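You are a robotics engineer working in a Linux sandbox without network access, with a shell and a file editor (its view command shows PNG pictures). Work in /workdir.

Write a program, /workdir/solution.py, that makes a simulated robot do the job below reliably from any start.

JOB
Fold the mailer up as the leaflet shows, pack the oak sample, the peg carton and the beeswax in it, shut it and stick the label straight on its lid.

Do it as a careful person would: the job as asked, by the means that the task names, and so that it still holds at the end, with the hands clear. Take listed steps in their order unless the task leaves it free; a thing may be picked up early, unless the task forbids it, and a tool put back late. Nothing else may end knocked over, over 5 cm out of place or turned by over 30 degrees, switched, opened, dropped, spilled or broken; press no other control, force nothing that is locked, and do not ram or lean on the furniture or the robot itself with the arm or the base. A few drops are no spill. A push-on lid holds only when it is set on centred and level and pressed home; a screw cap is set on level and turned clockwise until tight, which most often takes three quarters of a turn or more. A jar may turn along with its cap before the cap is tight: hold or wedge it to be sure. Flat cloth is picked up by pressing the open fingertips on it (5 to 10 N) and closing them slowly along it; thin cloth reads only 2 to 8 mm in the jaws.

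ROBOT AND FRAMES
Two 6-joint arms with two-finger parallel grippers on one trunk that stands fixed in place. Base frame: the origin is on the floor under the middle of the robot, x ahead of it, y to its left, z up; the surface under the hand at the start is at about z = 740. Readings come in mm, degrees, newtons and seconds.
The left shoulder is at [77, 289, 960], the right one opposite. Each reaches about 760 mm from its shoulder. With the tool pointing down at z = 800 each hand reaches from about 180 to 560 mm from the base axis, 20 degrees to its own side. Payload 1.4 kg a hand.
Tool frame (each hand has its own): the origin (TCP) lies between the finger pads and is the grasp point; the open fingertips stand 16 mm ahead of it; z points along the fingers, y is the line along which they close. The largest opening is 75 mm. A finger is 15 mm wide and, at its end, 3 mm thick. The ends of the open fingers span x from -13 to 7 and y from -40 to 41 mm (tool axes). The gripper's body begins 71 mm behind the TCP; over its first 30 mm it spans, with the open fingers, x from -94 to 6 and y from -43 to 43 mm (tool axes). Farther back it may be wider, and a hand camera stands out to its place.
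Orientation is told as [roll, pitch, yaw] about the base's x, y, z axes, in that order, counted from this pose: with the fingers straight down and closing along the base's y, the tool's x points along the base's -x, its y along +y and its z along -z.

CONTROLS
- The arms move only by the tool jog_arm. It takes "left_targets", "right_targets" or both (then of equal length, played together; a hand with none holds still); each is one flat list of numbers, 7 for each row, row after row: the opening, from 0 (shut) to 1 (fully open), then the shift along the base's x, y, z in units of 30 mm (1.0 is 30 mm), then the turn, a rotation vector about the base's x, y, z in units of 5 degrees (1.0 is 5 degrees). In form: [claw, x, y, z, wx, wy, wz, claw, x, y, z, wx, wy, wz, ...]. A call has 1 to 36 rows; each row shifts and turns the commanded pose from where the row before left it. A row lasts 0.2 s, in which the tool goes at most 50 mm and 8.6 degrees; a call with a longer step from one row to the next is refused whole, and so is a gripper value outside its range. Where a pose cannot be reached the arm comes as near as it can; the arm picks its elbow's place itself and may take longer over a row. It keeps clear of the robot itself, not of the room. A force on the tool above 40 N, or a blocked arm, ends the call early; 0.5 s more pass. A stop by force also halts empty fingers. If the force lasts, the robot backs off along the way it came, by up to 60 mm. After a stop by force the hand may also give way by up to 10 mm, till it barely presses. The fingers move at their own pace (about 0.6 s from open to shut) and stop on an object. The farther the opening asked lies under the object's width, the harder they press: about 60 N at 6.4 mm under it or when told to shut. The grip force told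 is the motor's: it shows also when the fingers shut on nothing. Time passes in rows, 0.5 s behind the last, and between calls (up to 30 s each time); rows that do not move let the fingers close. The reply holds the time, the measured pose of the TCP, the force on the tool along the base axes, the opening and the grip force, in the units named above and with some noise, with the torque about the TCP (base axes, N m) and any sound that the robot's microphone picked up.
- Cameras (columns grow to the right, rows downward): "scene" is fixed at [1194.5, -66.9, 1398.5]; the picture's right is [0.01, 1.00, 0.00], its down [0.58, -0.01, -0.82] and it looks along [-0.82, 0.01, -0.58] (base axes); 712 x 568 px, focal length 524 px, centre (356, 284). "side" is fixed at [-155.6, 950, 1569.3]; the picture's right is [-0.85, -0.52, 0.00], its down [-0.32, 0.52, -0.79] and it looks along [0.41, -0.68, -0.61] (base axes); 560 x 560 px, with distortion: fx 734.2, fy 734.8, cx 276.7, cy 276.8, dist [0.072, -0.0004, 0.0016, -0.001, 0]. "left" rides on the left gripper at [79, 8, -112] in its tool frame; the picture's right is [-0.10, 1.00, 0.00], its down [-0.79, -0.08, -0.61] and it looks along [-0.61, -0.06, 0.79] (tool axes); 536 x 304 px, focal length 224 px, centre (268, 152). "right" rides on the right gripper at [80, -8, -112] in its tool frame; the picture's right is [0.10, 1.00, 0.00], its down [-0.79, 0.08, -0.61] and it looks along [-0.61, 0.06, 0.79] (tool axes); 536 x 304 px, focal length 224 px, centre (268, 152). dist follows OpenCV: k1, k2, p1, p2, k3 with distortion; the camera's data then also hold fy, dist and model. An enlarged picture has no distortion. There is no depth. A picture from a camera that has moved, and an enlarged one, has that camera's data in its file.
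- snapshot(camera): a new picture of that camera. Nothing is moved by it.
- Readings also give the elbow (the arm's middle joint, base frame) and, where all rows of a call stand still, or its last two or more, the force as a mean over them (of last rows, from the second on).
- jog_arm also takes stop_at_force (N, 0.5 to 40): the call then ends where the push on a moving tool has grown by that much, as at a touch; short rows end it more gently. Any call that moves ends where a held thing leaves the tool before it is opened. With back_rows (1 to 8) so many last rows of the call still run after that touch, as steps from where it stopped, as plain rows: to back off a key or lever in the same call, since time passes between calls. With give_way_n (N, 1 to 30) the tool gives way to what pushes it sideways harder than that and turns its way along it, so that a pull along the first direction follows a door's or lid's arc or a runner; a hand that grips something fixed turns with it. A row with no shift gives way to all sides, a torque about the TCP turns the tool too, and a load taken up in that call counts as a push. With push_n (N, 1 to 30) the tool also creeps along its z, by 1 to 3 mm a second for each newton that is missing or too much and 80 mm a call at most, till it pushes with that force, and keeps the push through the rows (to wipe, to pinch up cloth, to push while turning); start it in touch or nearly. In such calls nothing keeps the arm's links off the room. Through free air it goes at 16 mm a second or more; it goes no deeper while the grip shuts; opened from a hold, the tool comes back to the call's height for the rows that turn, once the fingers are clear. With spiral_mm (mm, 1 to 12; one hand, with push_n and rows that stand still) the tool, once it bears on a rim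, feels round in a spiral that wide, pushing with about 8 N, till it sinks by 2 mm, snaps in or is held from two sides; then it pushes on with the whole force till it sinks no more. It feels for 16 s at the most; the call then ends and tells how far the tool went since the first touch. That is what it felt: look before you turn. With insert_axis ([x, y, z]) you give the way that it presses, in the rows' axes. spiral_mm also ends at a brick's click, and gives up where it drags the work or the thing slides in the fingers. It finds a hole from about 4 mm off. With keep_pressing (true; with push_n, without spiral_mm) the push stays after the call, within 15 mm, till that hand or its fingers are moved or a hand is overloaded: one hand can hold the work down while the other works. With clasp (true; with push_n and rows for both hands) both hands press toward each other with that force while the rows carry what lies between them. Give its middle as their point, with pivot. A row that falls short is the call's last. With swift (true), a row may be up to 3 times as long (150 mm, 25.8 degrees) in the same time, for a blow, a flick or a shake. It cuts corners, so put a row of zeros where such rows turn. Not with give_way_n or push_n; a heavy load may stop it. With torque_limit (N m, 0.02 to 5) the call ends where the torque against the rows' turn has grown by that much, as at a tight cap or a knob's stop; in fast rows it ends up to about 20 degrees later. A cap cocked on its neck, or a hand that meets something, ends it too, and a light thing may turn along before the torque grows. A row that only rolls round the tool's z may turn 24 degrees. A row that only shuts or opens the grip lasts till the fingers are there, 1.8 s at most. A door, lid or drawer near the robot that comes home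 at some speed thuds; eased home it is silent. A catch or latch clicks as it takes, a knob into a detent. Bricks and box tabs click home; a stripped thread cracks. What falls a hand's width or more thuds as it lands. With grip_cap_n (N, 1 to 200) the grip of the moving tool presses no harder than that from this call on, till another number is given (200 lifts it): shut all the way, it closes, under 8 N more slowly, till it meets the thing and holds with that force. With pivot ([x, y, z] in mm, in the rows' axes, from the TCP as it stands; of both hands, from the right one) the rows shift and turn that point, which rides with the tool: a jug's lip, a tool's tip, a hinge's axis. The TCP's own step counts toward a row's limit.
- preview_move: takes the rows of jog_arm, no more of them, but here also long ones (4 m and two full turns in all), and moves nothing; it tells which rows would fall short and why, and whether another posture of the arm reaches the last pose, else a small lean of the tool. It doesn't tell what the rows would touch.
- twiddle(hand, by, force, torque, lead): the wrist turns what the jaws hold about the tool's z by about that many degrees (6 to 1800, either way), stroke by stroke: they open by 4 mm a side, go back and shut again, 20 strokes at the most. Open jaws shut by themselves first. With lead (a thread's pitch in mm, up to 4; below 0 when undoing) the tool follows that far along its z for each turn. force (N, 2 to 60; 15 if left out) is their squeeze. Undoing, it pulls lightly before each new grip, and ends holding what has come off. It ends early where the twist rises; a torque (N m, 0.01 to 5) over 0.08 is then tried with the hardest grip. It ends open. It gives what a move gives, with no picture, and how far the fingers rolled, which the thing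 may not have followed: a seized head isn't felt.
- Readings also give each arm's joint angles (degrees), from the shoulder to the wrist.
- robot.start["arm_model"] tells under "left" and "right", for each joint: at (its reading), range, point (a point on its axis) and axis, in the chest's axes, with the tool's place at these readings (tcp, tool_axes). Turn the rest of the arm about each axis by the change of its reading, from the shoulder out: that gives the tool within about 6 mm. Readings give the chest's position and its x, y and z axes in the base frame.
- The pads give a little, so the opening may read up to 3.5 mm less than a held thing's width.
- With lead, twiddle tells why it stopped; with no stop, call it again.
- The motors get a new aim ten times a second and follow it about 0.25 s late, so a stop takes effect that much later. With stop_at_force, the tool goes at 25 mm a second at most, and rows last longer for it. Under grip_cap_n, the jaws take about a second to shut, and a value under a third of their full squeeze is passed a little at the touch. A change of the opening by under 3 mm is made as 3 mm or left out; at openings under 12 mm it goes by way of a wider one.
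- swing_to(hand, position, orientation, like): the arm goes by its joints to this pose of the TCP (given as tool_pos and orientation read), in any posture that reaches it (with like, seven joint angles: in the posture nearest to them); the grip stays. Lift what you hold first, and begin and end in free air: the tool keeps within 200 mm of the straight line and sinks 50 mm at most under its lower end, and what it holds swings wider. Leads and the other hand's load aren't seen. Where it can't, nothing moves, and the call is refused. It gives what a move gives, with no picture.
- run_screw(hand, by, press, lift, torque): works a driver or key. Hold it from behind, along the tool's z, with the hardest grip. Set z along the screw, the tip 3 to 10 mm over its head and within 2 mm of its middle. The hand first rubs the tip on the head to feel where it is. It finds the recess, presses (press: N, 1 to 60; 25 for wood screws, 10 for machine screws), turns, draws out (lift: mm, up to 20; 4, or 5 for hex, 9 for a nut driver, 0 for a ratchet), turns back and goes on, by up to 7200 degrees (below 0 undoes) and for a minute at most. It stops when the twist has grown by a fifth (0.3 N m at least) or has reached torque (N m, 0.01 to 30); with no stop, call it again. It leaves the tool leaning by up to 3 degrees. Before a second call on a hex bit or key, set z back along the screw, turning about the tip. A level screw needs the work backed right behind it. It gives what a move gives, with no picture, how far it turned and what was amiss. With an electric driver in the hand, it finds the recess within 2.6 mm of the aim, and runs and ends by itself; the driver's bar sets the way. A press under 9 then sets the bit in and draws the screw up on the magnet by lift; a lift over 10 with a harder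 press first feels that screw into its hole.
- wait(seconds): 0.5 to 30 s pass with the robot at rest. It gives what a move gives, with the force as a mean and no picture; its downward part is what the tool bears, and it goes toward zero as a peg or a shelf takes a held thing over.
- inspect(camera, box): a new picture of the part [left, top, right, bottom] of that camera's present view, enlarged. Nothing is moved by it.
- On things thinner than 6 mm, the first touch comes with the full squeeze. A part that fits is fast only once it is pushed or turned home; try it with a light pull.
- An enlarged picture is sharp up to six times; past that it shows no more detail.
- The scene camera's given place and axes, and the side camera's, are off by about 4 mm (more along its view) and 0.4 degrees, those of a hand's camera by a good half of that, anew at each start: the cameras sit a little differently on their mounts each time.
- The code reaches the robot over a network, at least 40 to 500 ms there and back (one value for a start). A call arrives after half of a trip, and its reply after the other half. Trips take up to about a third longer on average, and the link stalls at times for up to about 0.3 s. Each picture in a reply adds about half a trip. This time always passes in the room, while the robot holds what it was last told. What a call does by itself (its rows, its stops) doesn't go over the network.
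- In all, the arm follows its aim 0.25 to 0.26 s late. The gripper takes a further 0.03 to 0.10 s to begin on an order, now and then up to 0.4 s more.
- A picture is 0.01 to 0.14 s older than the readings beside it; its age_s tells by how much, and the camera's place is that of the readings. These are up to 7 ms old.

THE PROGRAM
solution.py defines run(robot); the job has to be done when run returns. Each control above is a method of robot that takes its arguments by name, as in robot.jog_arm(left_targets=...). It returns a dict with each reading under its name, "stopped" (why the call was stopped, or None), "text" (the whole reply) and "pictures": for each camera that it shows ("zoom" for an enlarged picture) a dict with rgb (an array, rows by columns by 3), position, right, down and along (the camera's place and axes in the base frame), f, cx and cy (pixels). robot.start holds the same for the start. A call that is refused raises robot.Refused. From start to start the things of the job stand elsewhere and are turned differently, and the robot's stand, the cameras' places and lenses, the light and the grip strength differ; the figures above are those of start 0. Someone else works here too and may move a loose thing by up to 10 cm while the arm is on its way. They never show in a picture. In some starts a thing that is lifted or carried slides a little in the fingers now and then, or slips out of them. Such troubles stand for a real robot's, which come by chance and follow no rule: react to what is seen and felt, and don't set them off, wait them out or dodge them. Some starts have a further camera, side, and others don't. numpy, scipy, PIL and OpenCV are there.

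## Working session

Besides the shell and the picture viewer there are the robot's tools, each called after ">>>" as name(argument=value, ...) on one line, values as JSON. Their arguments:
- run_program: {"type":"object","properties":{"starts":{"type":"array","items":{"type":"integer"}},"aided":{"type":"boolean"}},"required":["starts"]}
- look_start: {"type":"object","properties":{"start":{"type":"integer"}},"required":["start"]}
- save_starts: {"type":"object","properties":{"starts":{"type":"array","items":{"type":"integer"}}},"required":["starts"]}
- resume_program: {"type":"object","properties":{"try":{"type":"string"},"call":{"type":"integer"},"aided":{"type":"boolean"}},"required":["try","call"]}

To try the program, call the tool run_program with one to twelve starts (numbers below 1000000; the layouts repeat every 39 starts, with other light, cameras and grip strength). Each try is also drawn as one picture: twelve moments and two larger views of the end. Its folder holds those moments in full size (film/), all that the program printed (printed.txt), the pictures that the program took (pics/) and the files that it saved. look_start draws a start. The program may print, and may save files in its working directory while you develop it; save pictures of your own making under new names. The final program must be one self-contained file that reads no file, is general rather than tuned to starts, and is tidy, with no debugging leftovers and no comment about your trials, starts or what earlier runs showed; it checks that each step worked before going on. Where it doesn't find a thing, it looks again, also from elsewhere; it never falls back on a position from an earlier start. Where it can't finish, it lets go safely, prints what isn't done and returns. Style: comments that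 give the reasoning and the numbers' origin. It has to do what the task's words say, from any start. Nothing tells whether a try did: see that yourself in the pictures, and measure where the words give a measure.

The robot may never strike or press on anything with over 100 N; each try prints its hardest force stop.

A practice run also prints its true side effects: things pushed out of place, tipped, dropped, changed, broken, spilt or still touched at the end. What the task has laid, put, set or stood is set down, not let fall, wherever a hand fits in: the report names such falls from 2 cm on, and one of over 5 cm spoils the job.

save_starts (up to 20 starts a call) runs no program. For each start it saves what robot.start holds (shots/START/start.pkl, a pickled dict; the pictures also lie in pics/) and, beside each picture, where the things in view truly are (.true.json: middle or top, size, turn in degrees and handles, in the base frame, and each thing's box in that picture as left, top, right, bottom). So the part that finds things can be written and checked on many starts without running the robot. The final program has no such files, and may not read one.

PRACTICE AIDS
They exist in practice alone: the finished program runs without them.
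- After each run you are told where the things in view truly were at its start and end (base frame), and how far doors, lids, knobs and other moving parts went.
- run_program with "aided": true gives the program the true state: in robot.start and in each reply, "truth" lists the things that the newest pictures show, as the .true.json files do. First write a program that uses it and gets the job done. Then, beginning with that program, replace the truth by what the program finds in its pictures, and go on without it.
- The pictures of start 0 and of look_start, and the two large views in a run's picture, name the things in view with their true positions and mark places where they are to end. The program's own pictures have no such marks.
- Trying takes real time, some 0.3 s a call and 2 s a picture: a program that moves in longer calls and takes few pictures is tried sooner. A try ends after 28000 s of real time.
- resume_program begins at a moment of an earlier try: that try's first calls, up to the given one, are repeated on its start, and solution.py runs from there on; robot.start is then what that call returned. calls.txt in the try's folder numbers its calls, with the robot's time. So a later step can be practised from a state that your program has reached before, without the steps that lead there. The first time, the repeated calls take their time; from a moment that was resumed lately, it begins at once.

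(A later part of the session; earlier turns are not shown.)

```bash
cd /workdir; cat src/j_fold.py
```

```text
# ---------------------------------------------------------------- folding

TOWARD = {"back": 1, "front": -1}


# A point on the cut edge of each panel that has to come up off the table.
EDGES = {"back ear": (144, 88), "front ear": (144, -88), "outer": (235.3, 0)}


# `done` tells whether a step has worked; after a mishap, the creases may be anywhere in `ranges`.
Step = namedtuple("Step", "what action done ranges")


WALLS = {"back": (60, 95), "front": (40, 95), "lid": (-60, 0)}


def roll_ranges(hand):
    """A side flap is still straight, or it has been rolled and has sprung back more or less."""
    states = [(angle, 0, 0) for angle in range(0, 61, 5)] + [(angle,) * 3 for angle in range(30, 91, 5)]
    return {(f"{hand} outer", f"{hand} top", f"{hand} inner"): np.array(states)}


class Folder(Pusher):
    def past(self, crease, least):
        return self.angle(crease) > least

    def locked(self, hand):
        """Whether tabs have clicked since this side was curled."""
        return self.clicks > self.curled.get(hand, np.inf)

    def pad(self, hand, crease, angle, overlap, along=0.0, across=0.0):
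        """The outer finger's pad on the cut edge of an ear or side flap; from 35 degrees on it slips down behind it."""
        frame = self.panel(hand, "right " + crease, {"right " + crease: angle})
        lean = np.interp(angle, (10, 60), (18 if crease == "outer" else 8, 27))
        overlap = np.interp(angle, (35, 70), (overlap, 10))
        return hooked(frame, EDGES[crease], -X, -90, (lean, 0), (0, -16, 16.3), overlap, along, across, 32)

    def take_edge(self, hand, ear):
        """Brings the pad to bear on the edge, as low as the table lets it. Returns how far it reaches under the edge."""
        rest = self.angle(f"{hand} {ear}")
        overlap = np.clip(apply(self.panel(hand, "right " + ear), (*EDGES[ear], 0))[2], 0, 10)
        on = self.pad(hand, ear, rest, overlap)
        clear, down = on.moved(shift(overlap / 2 - 0.5)).but(40), -3 * Z * (overlap < 10)
        self.move(hand, clear.moved(shift(z=5)), speed=80, within=1)
        self.press(hand, clear.but(force=down), speed=30, rest=1)
        self.press(hand, on.but(force=down / 3 - 3.5 * X), speed=30, rest=1); self.show("edge", hand)
        return rest, overlap

    def fold_ear(self, hand, ear):
        """Folds an ear flat on its wall, from where it springs back upright. The pad's friction lifts a flat edge only
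        till it pops over, at some 20 degrees; but the crease then keeps it a few mm up, and the pad gets a better hold."""
        name = f"{hand} {ear}"
        self.hold(OTHER[hand], *(((70, 37), 0, (30, -2)) if ear == "back ear" else ((76, -39), 0, (33, 2))))
        over = self.pad(hand, ear, 0, 0).but(40).moved(shift(4, 0, 25))
        self.move(hand, over.moved(shift(z=85)))
        for tries in range(8):
            self.move(hand, over)
            self.survey({name: (0, 100)}, 1, [hand])
            rest, overlap = self.take_edge(hand, ear)
            top = 174 if overlap > 2.8 else 26 + 3 * tries
            path = [self.pad(hand, ear, a, overlap, np.interp(a, (30, 75), (3.5, 0)), 1.2) for a in steps(rest, top, 10)[1:]]
            self.press(hand, *path[:2], speed=50)
            self.press(hand, *path[2:], *[self.pad(hand, ear, top, 10, 0, 4)] * (top > 90), speed=70, rest=1); self.show("top", hand)
            if top < 90:
                self.move(hand, path[-1].but(40, NOTHING).moved(shift(14, 0, 5)))
                self.world.expect(name, rest + 3, 4)
                continue
            back = [self.pad(hand, ear, a, 10) for a in steps(top, 82, 25)]
            self.press(hand, *back, back[-1].moved(shift(15)), speed=170)
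            self.move(hand, over.moved(shift(25, 0, 60)))
            self.world.expect(name, 93, 4)
            self.survey({name: (0, 100)}, 1, [hand])
            if self.angle(name) > 80:
                self.park(hand)
                return self.let_go(OTHER[hand])
        raise Hindered(f"the {name} did not come up")

    def crease_flap(self, hand):
        """A side flap is too stiff for the pad's friction. The other hand lifts the blank by the ear next to it, so
        that the pad gets well under the flap's edge, and sets it down again."""
        other, ear = OTHER[hand], self.angle(f"{hand} front ear")

        def holding(angle, height=0.0, force=0.0):
            jaws = aim(apply(hinge("left front ear", angle), (-133, -100, CARD / 2)), -90, (angle - 90, 0), 0, -force * Z, (0, 0, 10))
            # The blank tips about its far corner, the line from the wing to the tuck flap, 377 mm from the ear.
            return jaws.moved(spin(unit((-71, 84, 0)), np.degrees(height / 377), (141, 214, 0)))

        self.stand_by(hand)
        self.pinch(other, holding(104).moved(shift(0.8 * (ear - 104))), 200)
        self.press(other, holding(112), holding(112, 40, -1), speed=80, rest=1); self.show("lifted", other)
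        on = self.pad(hand, "outer", 17, 13).moved(shift(5))
        self.move(hand, on.but(44).moved(shift(6, 0, 50)), on.but(44).moved(shift(6)), within=2)
        self.press(hand, on.but(force=-3 * X), speed=40, rest=1); self.show("edge", hand)
        self.play({other: self.placed(other, [holding(112), holding(112, 0, 8)]),
                   hand: self.placed(hand, [self.pad(hand, "outer", 22, 13, 3, 1.2)])}, 50, 1); self.show("down", hand, other)
        self.press(hand, *[self.pad(hand, "outer", a, 13, np.interp(a, (30, 75), (3, 0)), 1.2) for a in steps(22, 60, 10)[1:]], speed=70, rest=1)
        self.show("top", hand, other)
        back = [self.pad(hand, "outer", a, 13) for a in steps(60, 20)]
        self.press(hand, *back, back[-1].but(44).moved(shift(8)), speed=120)
        self.stand_by(hand)
        self.press(other, holding(102, 0, 4), speed=100)
        self.unpinch(other)
        self.park(hand)
        self.world.expect(f"{hand} outer", 24, 4)
        self.survey({f"{hand} outer": (0, 40), f"{hand} front ear": (80, 105)}, 8)

    def pinching(self, wall, angle, lean, width=0.0, press=0.0, turn=0.0):
        """The jaws round the corner of an ear; they push toward the wall's crease (`press`) and round it (`turn`)."""
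        s = TOWARD[wall]
        point = apply(hinge(wall, angle), (88.5, s * 106, 44.5))
        radius = unit((point - (0, s * 59, CARD / 2)) * (0, 1, 1))
        return aim(point, -90, (0, lean), width, turn * np.cross(s * X, radius) - press * radius, (0, 0, 10))

    def raise_front(self, hand):
        """Sets the front wall upright by its ear. The lid leaves no room to turn the hand with it, so the ear turns
        between jaws that barely press."""
        rest = self.angle("front")

        def pinching(angle):
            turn = np.interp(angle, (rest - 10, 10 + 1.8 * rest), (0, 5.5))
            return self.pinching("front", angle, np.interp(angle, (rest, 91), (-24, -12)), 0, 0, turn)

        self.pinch(hand, pinching(rest), 4)
        self.press(hand, *[pinching(a) for a in steps(rest, 95, 10)], speed=60); self.show("front", hand)
        self.press(hand, pinching(95).moved(shift(z=-6)).but(force=-12 * Z), rest=1); self.show("up", hand)
        self.world.expect("front", 90, 3)

    def stroke(self, hand, wall, last, lean):
        """Turns a wall on to `last` degrees by a firm grip on its ear, taken with the given lean, and keeps hold of it.
        The hand turns with the wall and presses down beside the crease, so that the blank needs no other hold."""
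        first, s = self.angle(wall), TOWARD[wall]

        def turned(angle, force, torque=300.0):
            tool = self.pinching(wall, first, lean).moved(hinge(wall, angle - first)).tool
            return Aim(tool, 0, -force * Z, apply(inverse(tool), (88.5, s * (59 - torque / force), 0)))

        self.pinch(hand, self.pinching(wall, first, lean), 200)
        if self.arms[OTHER[hand]].aim.width == 0:
            self.press(hand, turned(first, 4, 150), speed=60)
            self.unpinch(OTHER[hand])
        self.press(hand, *[turned(a, np.interp(a, (30, 90), (4, 10))) for a in steps(first, last, 8)[1:]], speed=50, rest=1)
        self.show(f"{wall} {last}", hand)
        self.world.expect(wall, last - 1, 2)
        self.survey({wall: (last - 15, last + 5)}, 8)

    def crease_front(self):
        if self.angle("front") < 20:
            self.stroke("right", "front", 33, -5)
        self.stroke("left", "front", 70, -16)
        self.stroke("right", "front", 94, -20)
        self.unpinch("right")
        self.world.expect("front", 45, 4)
        self.survey({"front": (20, 70)}, 6)

    def bend_lid_back(self, hand):
        def pushing(angle, force):
            frame = self.panel(hand, "lid", {"lid": angle})
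            return touch(apply(frame, (68, 215, CARD)), -frame[:3, 2], -34, (16, -26), 0, -force * frame[:3, 2])

        near = pushing(0, 0).moved(shift(y=-20))
        self.move(hand, near.moved(shift(60, -30, 20)), near)
        self.press(hand, *[pushing(a, 2) for a in steps(0, -66)], speed=80, rest=1); self.show("bent", hand, OTHER[hand])
        self.press(hand, *[pushing(a, 0) for a in steps(-66, -15)], near, near.moved(shift(60, -30, 0)), speed=170)
        self.park(hand)
        self.world.expect("lid", -32, 4)
        self.survey({"lid": (-50, 5), "back": (50, 70)}, 6)

    def astride(self, tilt, force=0.0, height=66.7, swing=0.0):
        """The open fingers on the top edges of both ears, or with a tilt on the back one alone. They bear only 5 mm
        within the floor's edge and push inward a little, lest the blank tip; an ear yields to 3.7 N."""
        level = aim((86.5, 0, height), 0, (20, 0), 68, at=(-0.7, 0, 16.3))
        tilted = level.moved(spin(Z, swing, (86.5, 36.5, 0)) @ spin(-X, tilt, (0, 36.5, height)))
        return Aim(tilted.tool, 68, -force * (Z + X / (12 if tilt else 7)), (-0.7, -36.5 if tilt else -3, 16.3))

    def close_walls(self, hand):
        """The other hand takes over the back wall, and then the front wall too, so that this one is free for the roll."""
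        other, down = OTHER[hand], self.astride(9)
        self.move(other, down.moved(shift(20, -10, 50)), down.moved(shift(z=8)), within=1.5)
        self.press(other, down, self.astride(9, 16), speed=40, rest=1); self.show("landed", other)
        self.unpinch(hand); self.show("alone", other)
        self.survey(WALLS, 4)
        # The fingertip may slip off either side of the ear's edge.
        for swing in (0, -3, 3):
            self.require(self.angle("back") > 80, "the back wall has slipped")
            self.press(other, self.astride(9, 16, swing=swing), speed=30)
            self.raise_front(hand)
            both = self.astride(0, 22, swing=swing)
            self.press(other, both, speed=30, rest=1); self.show("both", other)
            self.unpinch(hand); self.show("alone", other)
            if self.square_walls(other, both):
                return
        raise Hindered("the front wall did not stay up")

    def square_walls(self, hand, hold):
        """The roll only goes in between walls at 85 to 90.5 degrees: lower, their ears rise into its way, and against
        their stops they lean in by 2. So the fingers draw them to the stops by friction, and then give 7.5 mm back."""
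        # Under 60 mm, a finger that slides on its ear gets on the cut corner.
        self.press(hand, hold.but(63), rest=1); self.show("closed", hand)
        hold = hold.but(70.5)
        for _ in range(4):
            self.press(hand, hold, rest=1); self.show("spread", hand)
            self.survey(WALLS, 4)
            back, front = min(self.angle("back"), 90), self.angle("front")
            if min(back, front) < 78 or 86 < front < 90.1 and back > 86:
                break
            # A degree of a wall is 1.15 mm at its top, and takes about 0.4 N along the ears.
            excess = 1.15 * (177 - back - front)
            hold = hold.but(hold.width - excess * (excess > 3), hold.force - 0.4 * np.clip(front - back, -4, 4) * Y)
        return min(back, front) > 83

    def rolled(self, hand, outer, top, inner):
        return self.panel(hand, "right inner", {"right outer": outer, "right top": top, "right inner": inner})

    def curl(self, hand):
        """Takes a side flap up and over the ears with the back of the inner finger, which ends inside the box."""
        def pushing(outer, top, inner, force):
            frame = self.rolled(hand, outer, top, inner)
            lean = blend(outer + top + inner - 90, (0, 66, 90, 180), (24, 20, 20, 0), (-6, -18, -18, -8))
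            point = apply(frame, (np.interp(inner, (0, 90), (221, 211)), -19, 0))
            width = OPEN if top < 90 else (np.interp(inner, (60, 90), (101, 96)) - point[0]) / cos(lean[0])
            return touch(point, frame[:3, 2], -90, lean, width, force * frame[:3, 2], 1)

        def lifting(outer, force):
            width = np.interp(outer, (45, 90), (10, OPEN))
            return hooked(self.rolled(hand, outer, 0, 0), (235.3, -12), -X, -90, (24, -6), (0, width / 2 + 4.5, 16.3), 14,
                          force * np.interp(outer, (40, 75), (1.5, 0)), force, width)

        rest, bent = self.angle(f"{hand} outer"), self.angle(f"{hand} top") + self.angle(f"{hand} inner") - 90
        if bent < -50:
            near = lifting(rest, 0).moved(shift(8))
            self.move(hand, near.moved(shift(10, 0, 40)), near, within=2)
            self.press(hand, *[lifting(a, np.interp(a, (rest, 85), (0.5, 1.3))) for a in steps(rest, 90)], speed=70); self.show("upright", hand)
            self.check_hold(OTHER[hand])
            self.press(hand, *[pushing(90, a, 0, 2.5) for a in steps(15, 90)], speed=70); self.show("level", hand)
        else:
            # A roll that has sprung open would land on the ears, unless the outer finger first sets its wall upright.
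            astride = pushing(90, 90, 0, 0).moved(shift(-4, 0, 6))
            path = [astride.but(force=-3 * X).moved(hinge("right outer", a - 90)) for a in steps(rest - 8, 90, 8)]
            near = path[0].but(force=NOTHING)
            self.move(hand, near.drawn_back(50).moved(shift(z=40)), near.drawn_back(50), near, within=2)
            self.press(hand, *path, speed=50); self.show("upright again", hand)
        self.press(hand, *[pushing(90, 90, a, 3) for a in steps(0, 45, 10)[1:]], speed=50); self.show("45", hand)
        self.press(hand, *[pushing(90, 90, a, np.interp(a, (45, 80), (3, 0))) for a in steps(45, 72, 10)[1:]], speed=50); self.show("72", hand)

    def squeeze_side(self, hand):
        """Shuts the jaws on the outer and inner wall, and then draws the inner one down till its tabs are in their slots.
        Returns how far that may have moved the mailer."""
        def jaws(lean, height=31, down=3):
            return aim((88.5, -19, height), -90, (lean, -8), 0, -down * Z)

        # The tabs scrape on the floor. Rolling the squeezing hand outward draws the inner wall up by the 2 mm they need.
        slid = 3
        for lean, grip in ((0, 18), (13, 25), (13, 200), (0, 200), (13, 200), (0, 200)):
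            self.press(hand, jaws(lean), rest=5, grip_cap_n=grip); self.show(f"pinched {lean}", hand)
            slid = max(slid, 2 * abs(self.lag(hand)[0]))
            if self.arms[hand].width < 11 or slid > 20:
                break
        if 6 < self.arms[hand].width < 11:
            # The jaws make no small changes, so the light, sliding grip is reached by way of the hardest.
            self.press(hand, jaws(0), rest=2, grip_cap_n=200)
            self.press(hand, jaws(0), rest=3, grip_cap_n=8)
            self.press(hand, jaws(-5, 26, 18), speed=25, rest=2); self.show("drawn down", hand)
            if not self.locked(hand):
                self.rock(OTHER[hand])
        self.press(hand, jaws(0, 22, 0), speed=100, rest=1)
        self.press(hand, jaws(0, 22, 0).but(32), rest=3, grip_cap_n=200); self.show("opened", hand)
        self.move(hand, aim((89.7, -19, 35), -90, (0, -8), 32), aim((89.7, -34, 114), -90, (0, -8), 32))
        return slid

    def rock(self, hand):
        """The hand that holds the walls sways them, which frees a roll that has caught on the corner of one."""
        hold = self.own(hand)
        self.press(hand, *[hold.but(force=hold.force + push * Y) for push in (-2.5, -2.5, 2.5, 2.5, 0)], speed=15, rest=1); self.show("rocked", hand, OTHER[hand])

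    def roll_side(self, hand):
        """Each of the two tabs clicks as it takes. Till then only friction holds the roll, and it may spring open."""
        (creases,) = roll_ranges(hand)
        for _ in range(4):
            if self.angle(creases[0]) < 80:
                self.curled[hand] = self.clicks
                self.curl(hand)
            else:
                self.move(hand, *[aim((89.7, -19, z), -90, (0, -8), 32) for z in (110, 31)], within=2)
            slid = self.squeeze_side(hand)
            for crease in creases:
                self.world.expect(crease, 90, 0.5)
            self.survey(() if self.locked(hand) else roll_ranges(hand), slid, [hand])
            if self.angle(creases[0]) > 80:
                down = aim((87, 0, 72), -90, (0, -8), 0)
                self.move(hand, down.moved(shift(z=25)), down.moved(shift(z=7)), within=1.5)
                self.press(hand, down.but(force=-13 * Z), speed=30, rest=2); self.show("home", hand)
                if not self.locked(hand):
                    self.rock(OTHER[hand])
                self.press(hand, down, speed=100)
                if self.locked(hand):
                    for crease in creases:
                        self.world.expect(crease, 90, 0.5)
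                    return self.park(hand)
                self.move(hand, down.moved(shift(10, -20, 50)).but(OPEN))
                self.survey(roll_ranges(hand), 8, [hand])
            self.check_hold(OTHER[hand])
        raise Hindered(f"the {hand} tabs did not click home")

    def hold_side(self, hand, on, force):
        """Presses on the top of a side, which is only 10 mm wide. After a slip the next try is 2 mm farther from that edge."""
        on = on.moved(shift(self.offsets[hand]))
        self.move(hand, on.moved(shift(10, 0, 42)), on.moved(shift(z=8)), within=1.5)
        self.press(hand, on, on.but(force=force), speed=50, rest=1); self.show("steady", hand)
        u, _, z = self.lag(hand)
        self.offsets[hand] -= 2 * np.sign(u) * (z < -15)
        self.check_hold(hand)

    def check_hold(self, hand):
        self.require(self.lag(hand)[2] > -15, "the fingertips have slipped off the wall")

    def raise_walls(self):
        """Raises the back and front walls, and locks them with the right side's roll."""
        if self.past("back", 75) and self.past("front", 75):
            # An unlocked roll keeps them nearly upright by its friction.
            self.hold_side("left", self.astride(0), (-3, 0, -22))
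        else:
            if self.angle("back") < 20:
                self.stroke("right", "back", 32, -6)
            self.stroke("left", "back", 63, -6)
            if self.angle("lid") > -22:
                self.bend_lid_back("right")
            self.stroke("right", "back", 94, -6)
            self.close_walls("right")
        self.roll_side("right")
        self.let_go("left")
        self.survey()

    def roll_left(self):
        # The wall's top is right over the floor's edge; only a push toward the middle keeps the box from tipping.
        self.hold_side("right", self.astride(0, height=73), (-6, 0, -22))
        self.roll_side("left")
        self.let_go("right")
        self.survey()

    def drag(self, goal):
        """Takes the mailer to a lie by a rolled side wall, or else by an upright ear."""
        change, choices = lying(goal) @ inverse(self.world.floor()), []
        for hand in HANDS:
            if self.angle(f"{hand} inner") > 80:
                handles = [(aim((89.7, -19, 45), -90, (0, -8)), 12)]
            else:
                handles = [(self.pinching(wall, self.angle(wall), -5 - 0.3 * self.angle(wall)), CARD)
                           for wall in TOWARD if self.angle(f"{hand} {wall} ear") > 80]
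            for handle, thickness in handles:
                tool = self.placed(hand, [handle])[0].tool
                margin = self.hand_margins(hand, np.array([tool, change @ tool]), self.room.feeder(), 34).min()
                choices.append((min(margin, 1) + thickness / 50 + min(margin, 3) / 100, hand, handle, thickness))
        _, hand, handle, thickness = max(choices, key=lambda choice: choice[0])
        self.stand_by(OTHER[hand])
        self.pinch(hand, handle, 200 if thickness == CARD else 25, thickness)
        self.insist(hand, [self.arms[hand].aim.moved(change).but(force=-1 * Z)], speed=60); self.show("dragged", hand)
        self.world.reset(self.world.at["mailer"], goal, (3, 3, 1.5))
        self.unpinch(hand)
        self.park(*HANDS)
        self.survey((), 20)

    def bend(self, what, action, crease, least, ranges):
        """A step that is done when a crease rests past `least` degrees."""
        return Step(what, action, partial(self.past, crease, least), ranges)

    def ear_steps(self):
        return [self.bend(f"fold the {hand} {ear}", partial(self.fold_ear, hand, ear), f"{hand} {ear}", 80, {f"{hand} {ear}": (0, 100)})
                for hand in ("right", "left") for ear in ("back ear", "front ear")]

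    def box_steps(self):
        return [*(self.bend(f"crease the {hand} flap", partial(self.crease_flap, hand), f"{hand} outer", 14, {f"{hand} outer": (0, 40)})
                  for hand in ("right", "left")),
                self.bend("crease the front wall", self.crease_front, "front", 38, {"front": (0, 70)}),
                Step("raise the walls and roll the right side", self.raise_walls, partial(self.locked, "right"),
                     {"back": (0, 95), "front": (20, 95), "lid": (-50, 5), **roll_ranges("right")}),
                Step("roll the left side", self.roll_left, partial(self.locked, "left"), roll_ranges("left"))]
```

```bash
cd /workdir; cat src/a_geo.py src/d_move.py
```

```text
import re
from collections import namedtuple
from contextlib import suppress
from functools import partial

import cv2
import numpy as np
from scipy.optimize import minimize
from scipy.spatial.distance import cdist
from scipy.spatial.transform import Rotation

X, Y, Z = np.eye(3)
TABLE = 740.0
CARD = 3.0
HANDS = ("left", "right")


# ---------------------------------------------------------------- poses (4 x 4, mm and degrees)

def unit(v):
    return np.asarray(v, float) / np.linalg.norm(v)


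def pose(R, p):
    T = np.eye(4)
    T[:3, :3], T[:3, 3] = R, p
    return T


def shift(x=0.0, y=0.0, z=0.0):
    return pose(np.eye(3), (x, y, z))


def spin(axis, degrees, about=(0, 0, 0)):
    """A turn about the line through `about` along the unit vector `axis`."""
    x, y, z = axis
    K = np.array([[0, -z, y], [z, 0, -x], [-y, x, 0]])
    R = np.eye(3) + np.sin(np.radians(degrees)) * K + (1 - np.cos(np.radians(degrees))) * K @ K
    return pose(R, about - R @ about)


def nudge(six, about):
    """A turn by the rotation vector six[3:] about a point, then a shift by six[:3]."""
    angle = np.linalg.norm(six[3:])
    return shift(*six[:3]) @ spin(six[3:] / max(angle, 1e-12), angle, about)


def between(A, B):
    """The shift and the rotation vector that take pose A to pose B."""
    return np.r_[B[:3, 3] - A[:3, 3], Rotation.from_matrix(B[:3, :3] @ A[:3, :3].T).as_rotvec(degrees=True)]


def inverse(T):
    return pose(T[:3, :3].T, -T[:3, :3].T @ T[:3, 3])


def apply(T, points):
    return np.asarray(points, float) @ T[:3, :3].T + T[:3, 3]


def cos(degrees):
    return np.cos(np.radians(degrees))


def sin(degrees):
    return np.sin(np.radians(degrees))


# ---------------------------------------------------------------- the blank

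def mirrored(half):
    return half + [(-u, v) for u, v in reversed(half)]


def blank_panels():
    """name -> (parent, point on the crease, crease axis, outline), as the blank lies flat."""
    notch = [(11 * cos(a), -127.5 + 11 * sin(a)) for a in (70, 35, 0)]
    corner = [(55 + 22 * cos(a), 283 + 22 * sin(a)) for a in (0, 22, 45, 68, 90)]
    panels = {
        "floor": (None, (0, 0), X, mirrored([(93.2, -59), (93.2, 59)])),
        "front": ("floor", (0, -59), -X, mirrored(notch + [(90.3, -127.5), (90.3, -59)])),
        "back": ("floor", (0, 59), X, mirrored([(90.3, 59), (90.3, 128)])),
        "lid": ("back", (0, 128), X, mirrored([(82.4, 128), (82.4, 243)])),
        "tuck": ("lid", (0, 243), X, mirrored([(77, 243)] + corner)),
    }
    ear = [(90, 62), (141, 62), (144, 65), (144, 110.5), (119, 124), (90, 125.3)]
    one_side = {
        "front ear": ("front", 90, [(u, -v) for u, v in ear]),
        "back ear": ("back", 90, ear),
        "outer": ("floor", 93.2, [(93.2, -60.2), (162.3, -60.2), (162.3, 60.2), (93.2, 60.2)]),
        "top": ("outer", 162.3, [(162.3, -56.3), (169.2, -56), (169.2, 56), (162.3, 56.3)]),
        "inner": ("top", 169.2, [(169.2, -56), (235.3, -52.8), (235.3, 52.8), (169.2, 56)]),
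        "wing": ("lid", 81.7, [(81.7, 130.5), (91, 131.4), (99.3, 134.6), (111.2, 142.7), (124, 155.2),
                               (136.6, 171.6), (141, 179.4), (141, 214.5), (81.7, 236)]),
    }
    for side, s in (("right", 1), ("left", -1)):
        for name, (parent, crease, outline) in one_side.items():
            parent = f"{side} {parent}" if parent in one_side else parent
            panels[f"{side} {name}"] = (parent, (s * crease, 0), -s * Y, [(s * u, v) for u, v in outline])
    return {name: (parent, np.array([*at, CARD / 2]), axis, np.array([(u, v, CARD / 2) for u, v in outline]))
            for name, (parent, at, axis, outline) in panels.items()}


PANELS = blank_panels()
CREASES = list(PANELS)[1:]


def panel_frames(floor, angles):
    """name -> the pose that carries the flat blank's coordinates to where that panel is."""
    frames = {"floor": floor}
    for name in CREASES:
        parent, at, axis, _ = PANELS[name]
        frames[name] = frames[parent] @ spin(axis, angles.get(name, 0.0), at)
    return frames


def lineage(name):
    """The creases between the floor and a panel."""
    return [] if name == "floor" else lineage(PANELS[name][0]) + [name]


def panel_map():
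    """Which panel (counted from 1) each square millimetre of the flat blank belongs to."""
    owner = np.zeros((640, 640), np.uint8)
    for k, (_, _, _, outline) in enumerate(PANELS.values()):
        cv2.fillPoly(owner, [np.round((outline[:, :2] + 320) * 8).astype(np.int32)], k + 1, shift=3)
    return owner


OWNER = panel_map()


def owner_at(points):
    ij = np.clip(np.nan_to_num(points[..., :2]) + 320.5, 0, 639).astype(int)
    return OWNER[ij[..., 1], ij[..., 0]]


def edge_samples():
    """A point every 4 mm round each panel: its panel, place and outward normal, and whether the edge is cut."""
    panel, points, normals = [], [], []
    for k, (_, _, _, outline) in enumerate(PANELS.values()):
        following = np.roll(outline, -1, 0)
        sense = np.sign(np.cross(outline, following)[:, 2].sum())
        for a, b in zip(outline, following):
            n = max(1, int(np.linalg.norm(b - a) / 4))
            panel += [k] * n
            points += [a + (b - a) * (i + 0.5) / n for i in range(n)]
            normals += [sense * np.cross(unit(b - a), Z)] * n
    panel, points, normals = np.array(panel), np.array(points), np.array(normals)
    cut = np.ones(len(panel), bool)
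    for k, (parent, at, axis, _) in enumerate(PANELS.values()):
        if parent:
            on_crease = np.linalg.norm(np.cross(points - at, axis), axis=1) < 1
            beside = owner_at(points + 2 * normals) == k + 1
            cut &= ~(on_crease & ((panel == k) | beside))
    return panel, points, normals, cut


EDGE_PANEL, EDGE_POINT, EDGE_NORMAL, EDGE_CUT = edge_samples()


def card_points(frames):
    T = np.array(list(frames.values()))[EDGE_PANEL]
    return np.einsum("nij,nj->ni", T[:, :3, :3], EDGE_POINT) + T[:, :3, 3]


# ---------------------------------------------------------------- kinematics

REAL_JOINTS = [0, 1, 3, 4, 5, 6]


class Chain:
    """Kinematics of one arm, from the table in robot.start."""

    def __init__(self, start, hand):
        model = start["arm_model"][hand]
        chest = pose(np.array(start["chest axes"], float).T, start["chest position"])
        self.at = np.array(model["at"])[REAL_JOINTS]
        # The model is a degree or two off, and the elbow is unsteady near 14 degrees, where the arm is straight.
        self.limits = np.array(model["range"], float)[REAL_JOINTS] + (2.5, -2.5)
        self.limits[2, 0] = 22
        self.points = apply(chest, np.array(model["point"])[REAL_JOINTS])
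        self.axes = np.array([unit(chest[:3, :3] @ a) for a in np.array(model["axis"])[REAL_JOINTS]])
        self.tool = chest @ pose(Rotation.from_matrix(np.array(model["tool_axes"]).T).as_matrix(), model["tcp"])

    def forward(self, q):
        """The tool's pose, and each joint's point and axis."""
        T, points, axes = np.eye(4), np.zeros((6, 3)), np.zeros((6, 3))
        for k in range(6):
            points[k], axes[k] = T[:3, :3] @ self.points[k] + T[:3, 3], T[:3, :3] @ self.axes[k]
            T = T @ spin(self.axes[k], q[k] - self.at[k], self.points[k])
        return T @ self.tool, points, axes

    def jacobian(self, q):
        """mm and degrees at the TCP for each degree of each joint."""
        tool, points, axes = self.forward(q)
        return np.vstack([np.radians(np.cross(axes, tool[:3, 3] - points)).T, axes.T])

    def solve(self, tool, q):
        """The joint angles for a pose, sought from q on. Where a joint's range ends, the place is kept before the turn."""
        def newton(turn, free):
            weight = np.repeat([1, turn], 3)
            A = J * weight[:, None] * free
            return np.linalg.solve(A.T @ A + 0.05 * np.eye(6), A.T @ (miss * weight))

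        for _ in range(40):
            miss, J = between(self.forward(q)[0], tool), self.jacobian(q)
            step = newton(4, True)
            free = np.where(step < 0, q > self.limits[:, 0], q < self.limits[:, 1])
            if not free.all():
                step = newton(1, free)
            q = np.clip(q + step / max(1, np.abs(step).max() / 20), *self.limits.T)
            if np.abs(step).max() < 0.1:
                break
        return q


# ---------------------------------------------------------------- moving

OPEN = 75.0
ROW = 0.2
# Degrees that each joint gives for a newton metre.
GIVE = np.array([0.72, 0.72, 0.72, 5.7, 5.7, 5.7])


class Hindered(Exception):
    """A step did not go as it should."""


class Aim:
    """Where a hand is to be: its true pose, its opening, and the force that it is to put on the tool point `at`."""

    def __init__(self, tool, width, force=(0, 0, 0), at=(0, 0, 16)):
        self.tool, self.width, self.force, self.at = tool, width, np.array(force, float), np.array(at, float)

    def moved(self, T):
        return Aim(T @ self.tool, self.width, T[:3, :3] @ self.force, self.at)

    def but(self, width=None, force=None):
        return Aim(self.tool, self.width if width is None else width, self.force if force is None else force, self.at)

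    def drawn_back(self, by):
        return self.moved(shift(*-by * self.tool[:3, 2]))

    def mirrored(self):
        flip = np.diag([-1.0, 1, 1, 1]) @ self.tool @ np.diag([1.0, -1, 1, 1])
        return Aim(flip, self.width, self.force * (-1, 1, 1), self.at * (1, -1, 1))

    def toward(self, other, share):
        tool = nudge(between(self.tool, other.tool) * share, self.tool[:3, 3]) @ self.tool
        return Aim(tool, other.width, self.force + (other.force - self.force) * share, other.at)


def aim(point, camera, lean=(0, 0), width=0.0, force=(0, 0, 0), at=(0, 0, 16)):
    """The hand with its point `at` on `point`, fingers down, the camera's side toward the bearing `camera`,
    and its top leant toward +u and then toward +v by `lean`."""
    turn = spin(-X, lean[1]) @ spin(Y, lean[0]) @ spin(Z, camera) @ spin(X, 180)
    return Aim(shift(*point) @ turn @ shift(*-np.array(at, float)), width, force, at)


def fingertip(width, finger=0):
    """The corners of a fingertip (+1 or -1 along the tool's y), or of both (0)."""
    sides = [s * (width / 2 + y) for s in ([finger] if finger else [1, -1]) for y in (0, 4.5)]
    return np.array([(x, y, 16.3) for x in (-8.5, 7) for y in sides])


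def touch(point, way, camera, lean=(0, 0), width=0.0, force=(0, 0, 0), finger=0):
    """As `aim`, with the fingertip that leads along `way` just touching the plane across it at `point`."""
    corners = fingertip(width, finger)
    middle = corners.mean(0)
    turn = aim(point, camera, lean).tool[:3, :3]
    ahead = ((corners - middle) @ turn.T @ way).max()
    return aim(np.array(point) - ahead * np.array(way), camera, lean, width, force, middle)


def finger_skin(width, finger):
    """Points on the edges of a finger's last 44 mm (or of both fingers'), from its outline in the pictures."""
    z = np.arange(16.3, -28, -1.5)
    slope, back = np.interp(-z, (-16.3, 0, 20, 33), (-8.5, -19.5, -32, -48)), np.interp(-z, (-16.3, 0, 12, 28), (4.5, 5.5, 8, 14))
    return np.concatenate([np.c_[x + 0 * z, s * (width / 2 + y) + 0 * z, z] for s in ([finger] if finger else [1, -1])
                           for x, y in ((7, 0), (7, back), (-8.5, back), (slope, 0), (slope, 4.5))])


def against(panel, frame, spot, camera, lean, width=0.0, finger=0, force=(0, 0, 0)):
    """The hand with its fingertip behind `spot` of a panel, so near that the finger touches the outer face.
    `force` is told in the flat blank's axes."""
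    tip = fingertip(width, finger).mean(0)
    hand = aim(apply(frame, (*spot, 0)), camera, lean, width, frame[:3, :3] @ force, tip)
    skin = apply(inverse(frame) @ hand.tool, finger_skin(width, finger))
    over = skin[owner_at(skin) == list(PANELS).index(panel) + 1, 2].max()
    return hand.moved(shift(*-over * frame[:3, 2]))


def hooked(frame, edge, inward, camera, lean, tip, overlap=0.0, along=0.0, across=0.0, width=0.0):
    """The hand with its point `tip` reaching `overlap` past a panel's edge, behind its outer face. It pushes
    `along` the panel (`inward` from the edge) and `across` it."""
    inward, normal = frame[:3, :3] @ inward, frame[:3, 2]
    hand = aim(apply(frame, (*edge, 0)), camera, lean, width, along * inward + across * normal, tip)
    fingers = hand.tool[:3, 2]
    return hand.moved(shift(*overlap * (fingers if fingers @ normal < 0 else inward)))


class Arm:
    """Turns aims into rows. The joints stick till the command leads them by a certain angle, which is learnt."""

    def __init__(self, world, hand, start):
        self.world, self.hand, self.chain = world, hand, world.chains[hand]
        self.lead = np.outer([-1, 1], [0.3, 1.0, 0.8, 0.6, 0.6, 0.4])
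        self.way, self.adrift = np.zeros(6), False
        self.read(start)
        self.command, self.aim, self.aim_q = self.told, Aim(self.tool(), OPEN), self.q

    def read(self, reply):
        turn = Rotation.from_euler("xyz", reply[self.hand + "_orientation"], degrees=True).as_matrix()
        self.told = pose(turn @ np.diag([-1.0, 1, -1]), reply[self.hand + "_tool_pos"])
        self.q = self.chain.solve(self.told, np.array(reply[self.hand + "_joint angles"])[REAL_JOINTS])
        self.width = reply[self.hand + "_width"]
        self.force = np.array(reply[self.hand + "_contact_force"])

    def tool(self):
        return self.world.correction(self.hand, self.q, self.way) @ self.told

    def torques(self, q, goal):
        wrench = np.r_[goal.force, np.cross(goal.tool[:3, :3] @ goal.at, goal.force) * np.radians(1)]
        return wrench @ self.chain.jacobian(q) / np.radians(1) / 1000

    def row(self, goal):
        q = self.aim_q
        for _ in range(2):
            q = self.chain.solve(inverse(self.world.correction(self.hand, q, self.way)) @ goal.tool, q)
        load = GIVE * self.torques(q, goal)
        change = q - self.aim_q + 0.3 * (load - GIVE * self.torques(self.aim_q, self.aim))
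        self.way = np.clip(self.way + change / 0.1, -1, 1)
        lead = self.lead.mean(0) + (self.lead[1] - self.lead[0]) / 2 * self.way + load
        command = self.chain.forward(np.clip(q + lead, *self.chain.limits.T))[0]
        # The robot refuses to come near its crossbar; leaning away about the fingertips gains 2 mm a degree.
        for _ in range(15):
            if off_body(hand_points(command[None], OPEN)[0]).min() > 6:
                break
            command = spin(Y, 1, apply(command, (0, 0, 16))) @ command
        step = between(self.command, command)
        self.command, self.aim, self.aim_q = command, goal, q
        n = int(max(np.linalg.norm(step[:3]) / 48, np.linalg.norm(step[3:]) / 8.3)) + 1
        return [[goal.width / OPEN, *(step[:3] / n / 30), *(step[3:] / n / 5)]] * n

    def learn(self):
        lead = self.chain.solve(self.command, self.q) - self.q
        for side, moved in enumerate((self.way < -0.99, self.way > 0.99)):
            self.lead[side, moved] += 0.7 * np.clip(lead - self.lead[side], -0.8, 0.8)[moved]

    def restart(self):
        """Lets the next move set out from where the hand is, not from where it was to be."""
        self.aim, self.aim_q = Aim(self.tool(), self.aim.width), self.q


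class Rig:
    """The robot, as told in the world's true frame."""

    def __init__(self, robot):
        self.robot = robot
        self.world = World(robot.start)
        self.arms = {hand: Arm(self.world, hand, robot.start) for hand in HANDS}
        self.carrying, self.clicks, self.curled, self.offsets = None, 0, {}, dict.fromkeys(HANDS, 0)
        self.fixed = [name for name in robot.start["pictures"] if name not in HANDS]
        for hand in HANDS:
            self.world.mounts[hand] = find_mount(View(robot.start["pictures"][hand]), hand)[0]

    def call(self, tool, **arguments):
        return getattr(self.robot, tool)(**arguments)

    def play(self, paths, speed, rest=0, **options):
        """Takes each hand through its aims (the hands' n-th aims together) at `speed` mm a second."""
        marks, last = [], {hand: self.arms[hand].aim for hand in paths}
        for k in range(max(map(len, paths.values()))):
            ends, count = {hand: path[min(k, len(path) - 1)] for hand, path in paths.items()}, 1
            for hand, end in ends.items():
                change = between(last[hand].tool, end.tool)
                length = max(np.linalg.norm(change[:3]), np.linalg.norm(change[3:]) * 3,
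                             np.linalg.norm(end.force - last[hand].force) * 2)
                count = max(count, length / (speed * ROW), np.linalg.norm(change[3:]) / 7.5)
            count = int(np.ceil(count - 0.05))
            marks += [{hand: last[hand].toward(end, (i + 1) / count) for hand, end in ends.items()} for i in range(count)]
            last = ends
        return self.send(marks + [last] * rest, int(speed <= 70), options)

    def send(self, marks, jolts, options):
        """Plays the marks in calls of about 30 rows. It goes on where card slips from the jaws that was only being bent,
        after so many `jolts` of card that snaps through, and till rows have fallen short by 12 mm in all."""
        slack = 12
        while marks:
            rows, ends, states = {hand: [] for hand in marks[0]}, [0], [self.states()]
            while len(ends) <= len(marks) and ends[-1] < 30:
                for hand, mark in marks[len(ends) - 1].items():
                    rows[hand] += self.arms[hand].row(mark)
                ends.append(max(map(len, rows.values())))
                states.append(self.states())
                for made in rows.values():
                    made += [[made[-1][0]] + [0] * 6] * (ends[-1] - len(made))
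            try:
                reply = self.call("jog_arm", **options, **{
                    hand + "_targets": [float(x) for row in made for x in row] for hand, made in rows.items()})
            except self.robot.Refused as refusal:
                self.states(states[0])
                raise Hindered(str(refusal)) from None
            self.clicks += reply.get("heard", "").count("click")
            done, stop = len(ends) - 1, reply["stopped"]
            short = re.search(r"row (\d+): .*short by ([\d.]+) mm and ([\d.]+) deg", reply["text"])
            if short and not stop:
                done = np.searchsorted(ends, int(short[1]))
                self.states(states[done])
                slack -= float(short[2]) + float(short[3]) if int(short[1]) in ends else np.inf
            for hand, arm in self.arms.items():
                arm.read(reply)
                arm.adrift |= bool(short) and hand in rows
            if stop or slack < 0:
                holding = {hand: arm.aim for hand, arm in self.arms.items() if hand not in rows and arm.aim.force.any()}
                for hand in HANDS if stop else rows:
                    self.arms[hand].command, self.arms[hand].adrift = self.arms[hand].told, True
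                    self.arms[hand].restart()
                jolts -= "force on the tool" in (stop or "")
                if self.carrying or jolts < 0 or not re.search("left the tool|force on the tool", stop or ""):
                    raise Hindered(stop or "a pose is out of reach")
                done = min(np.searchsorted(ends, int(re.search(r"row (\d+)", stop)[1])), len(marks) - 1)
                marks = [{**mark, **holding} for mark in marks]
            marks = marks[done:]
        return reply

    def states(self, earlier=()):
        """All that is known of the arms; an earlier such state is first restored."""
        for arm, state in zip(self.arms.values(), earlier):
            vars(arm).update(state)
        return [dict(vars(arm)) for arm in self.arms.values()]

    def go(self, speed=170, within=None, **paths):
        """Through free air; with `within`, it corrects till the fingertips are so many mm from the last aims."""
        for _ in range(4):
            for hand in paths:
                self.arms[hand].restart()
            self.play(paths, speed, rest=1 if within else 0)
            for hand in paths:
                self.arms[hand].learn()
            paths = {hand: path[-1:] for hand, path in paths.items() if within and np.linalg.norm(
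                apply(self.arms[hand].tool(), path[-1].at) - apply(path[-1].tool, path[-1].at)) > within}
            if not paths:
                break

    def anchor(self, hand):
        """A stop leaves the commanded pose unknown; in free air, a swing to where the hand is sets it anew."""
        arm = self.arms[hand]
        turn = Rotation.from_matrix(arm.told[:3, :3] @ np.diag([-1.0, 1, -1])).as_euler("xyz", degrees=True)
        arm.command, arm.adrift = arm.told, False
        arm.read(self.call("swing_to", hand=hand, position=arm.told[:3, 3].tolist(), orientation=turn.tolist()))

    def push(self, speed=50, rest=0, **options):
        """In touch with something: the lag tells nothing about the joints' friction then."""
        return self.play({hand: options.pop(hand) for hand in HANDS if hand in options}, speed, rest, **options)

    def steady_view(self, hand):
        """A nearly straight arm goes on settling for a second, by degrees that the readings don't show."""
        self.arms[hand].read(self.call("wait", seconds=1.2))
        return self.view(hand)

    def view(self, name, picture=None):
        view = View(picture or self.call("snapshot", camera=name)["pictures"][name])
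        view.name = name
        if name in HANDS:
            view.q, view.way = self.arms[name].q, self.arms[name].way
        self.world.place(view)
        view.hidden = np.maximum(*(hand_mask(view, arm.tool(), arm.width) for arm in self.arms.values()))
        return view

    def look(self, *names, **options):
        return self.world.fit([self.view(name) for name in names], **options)
```

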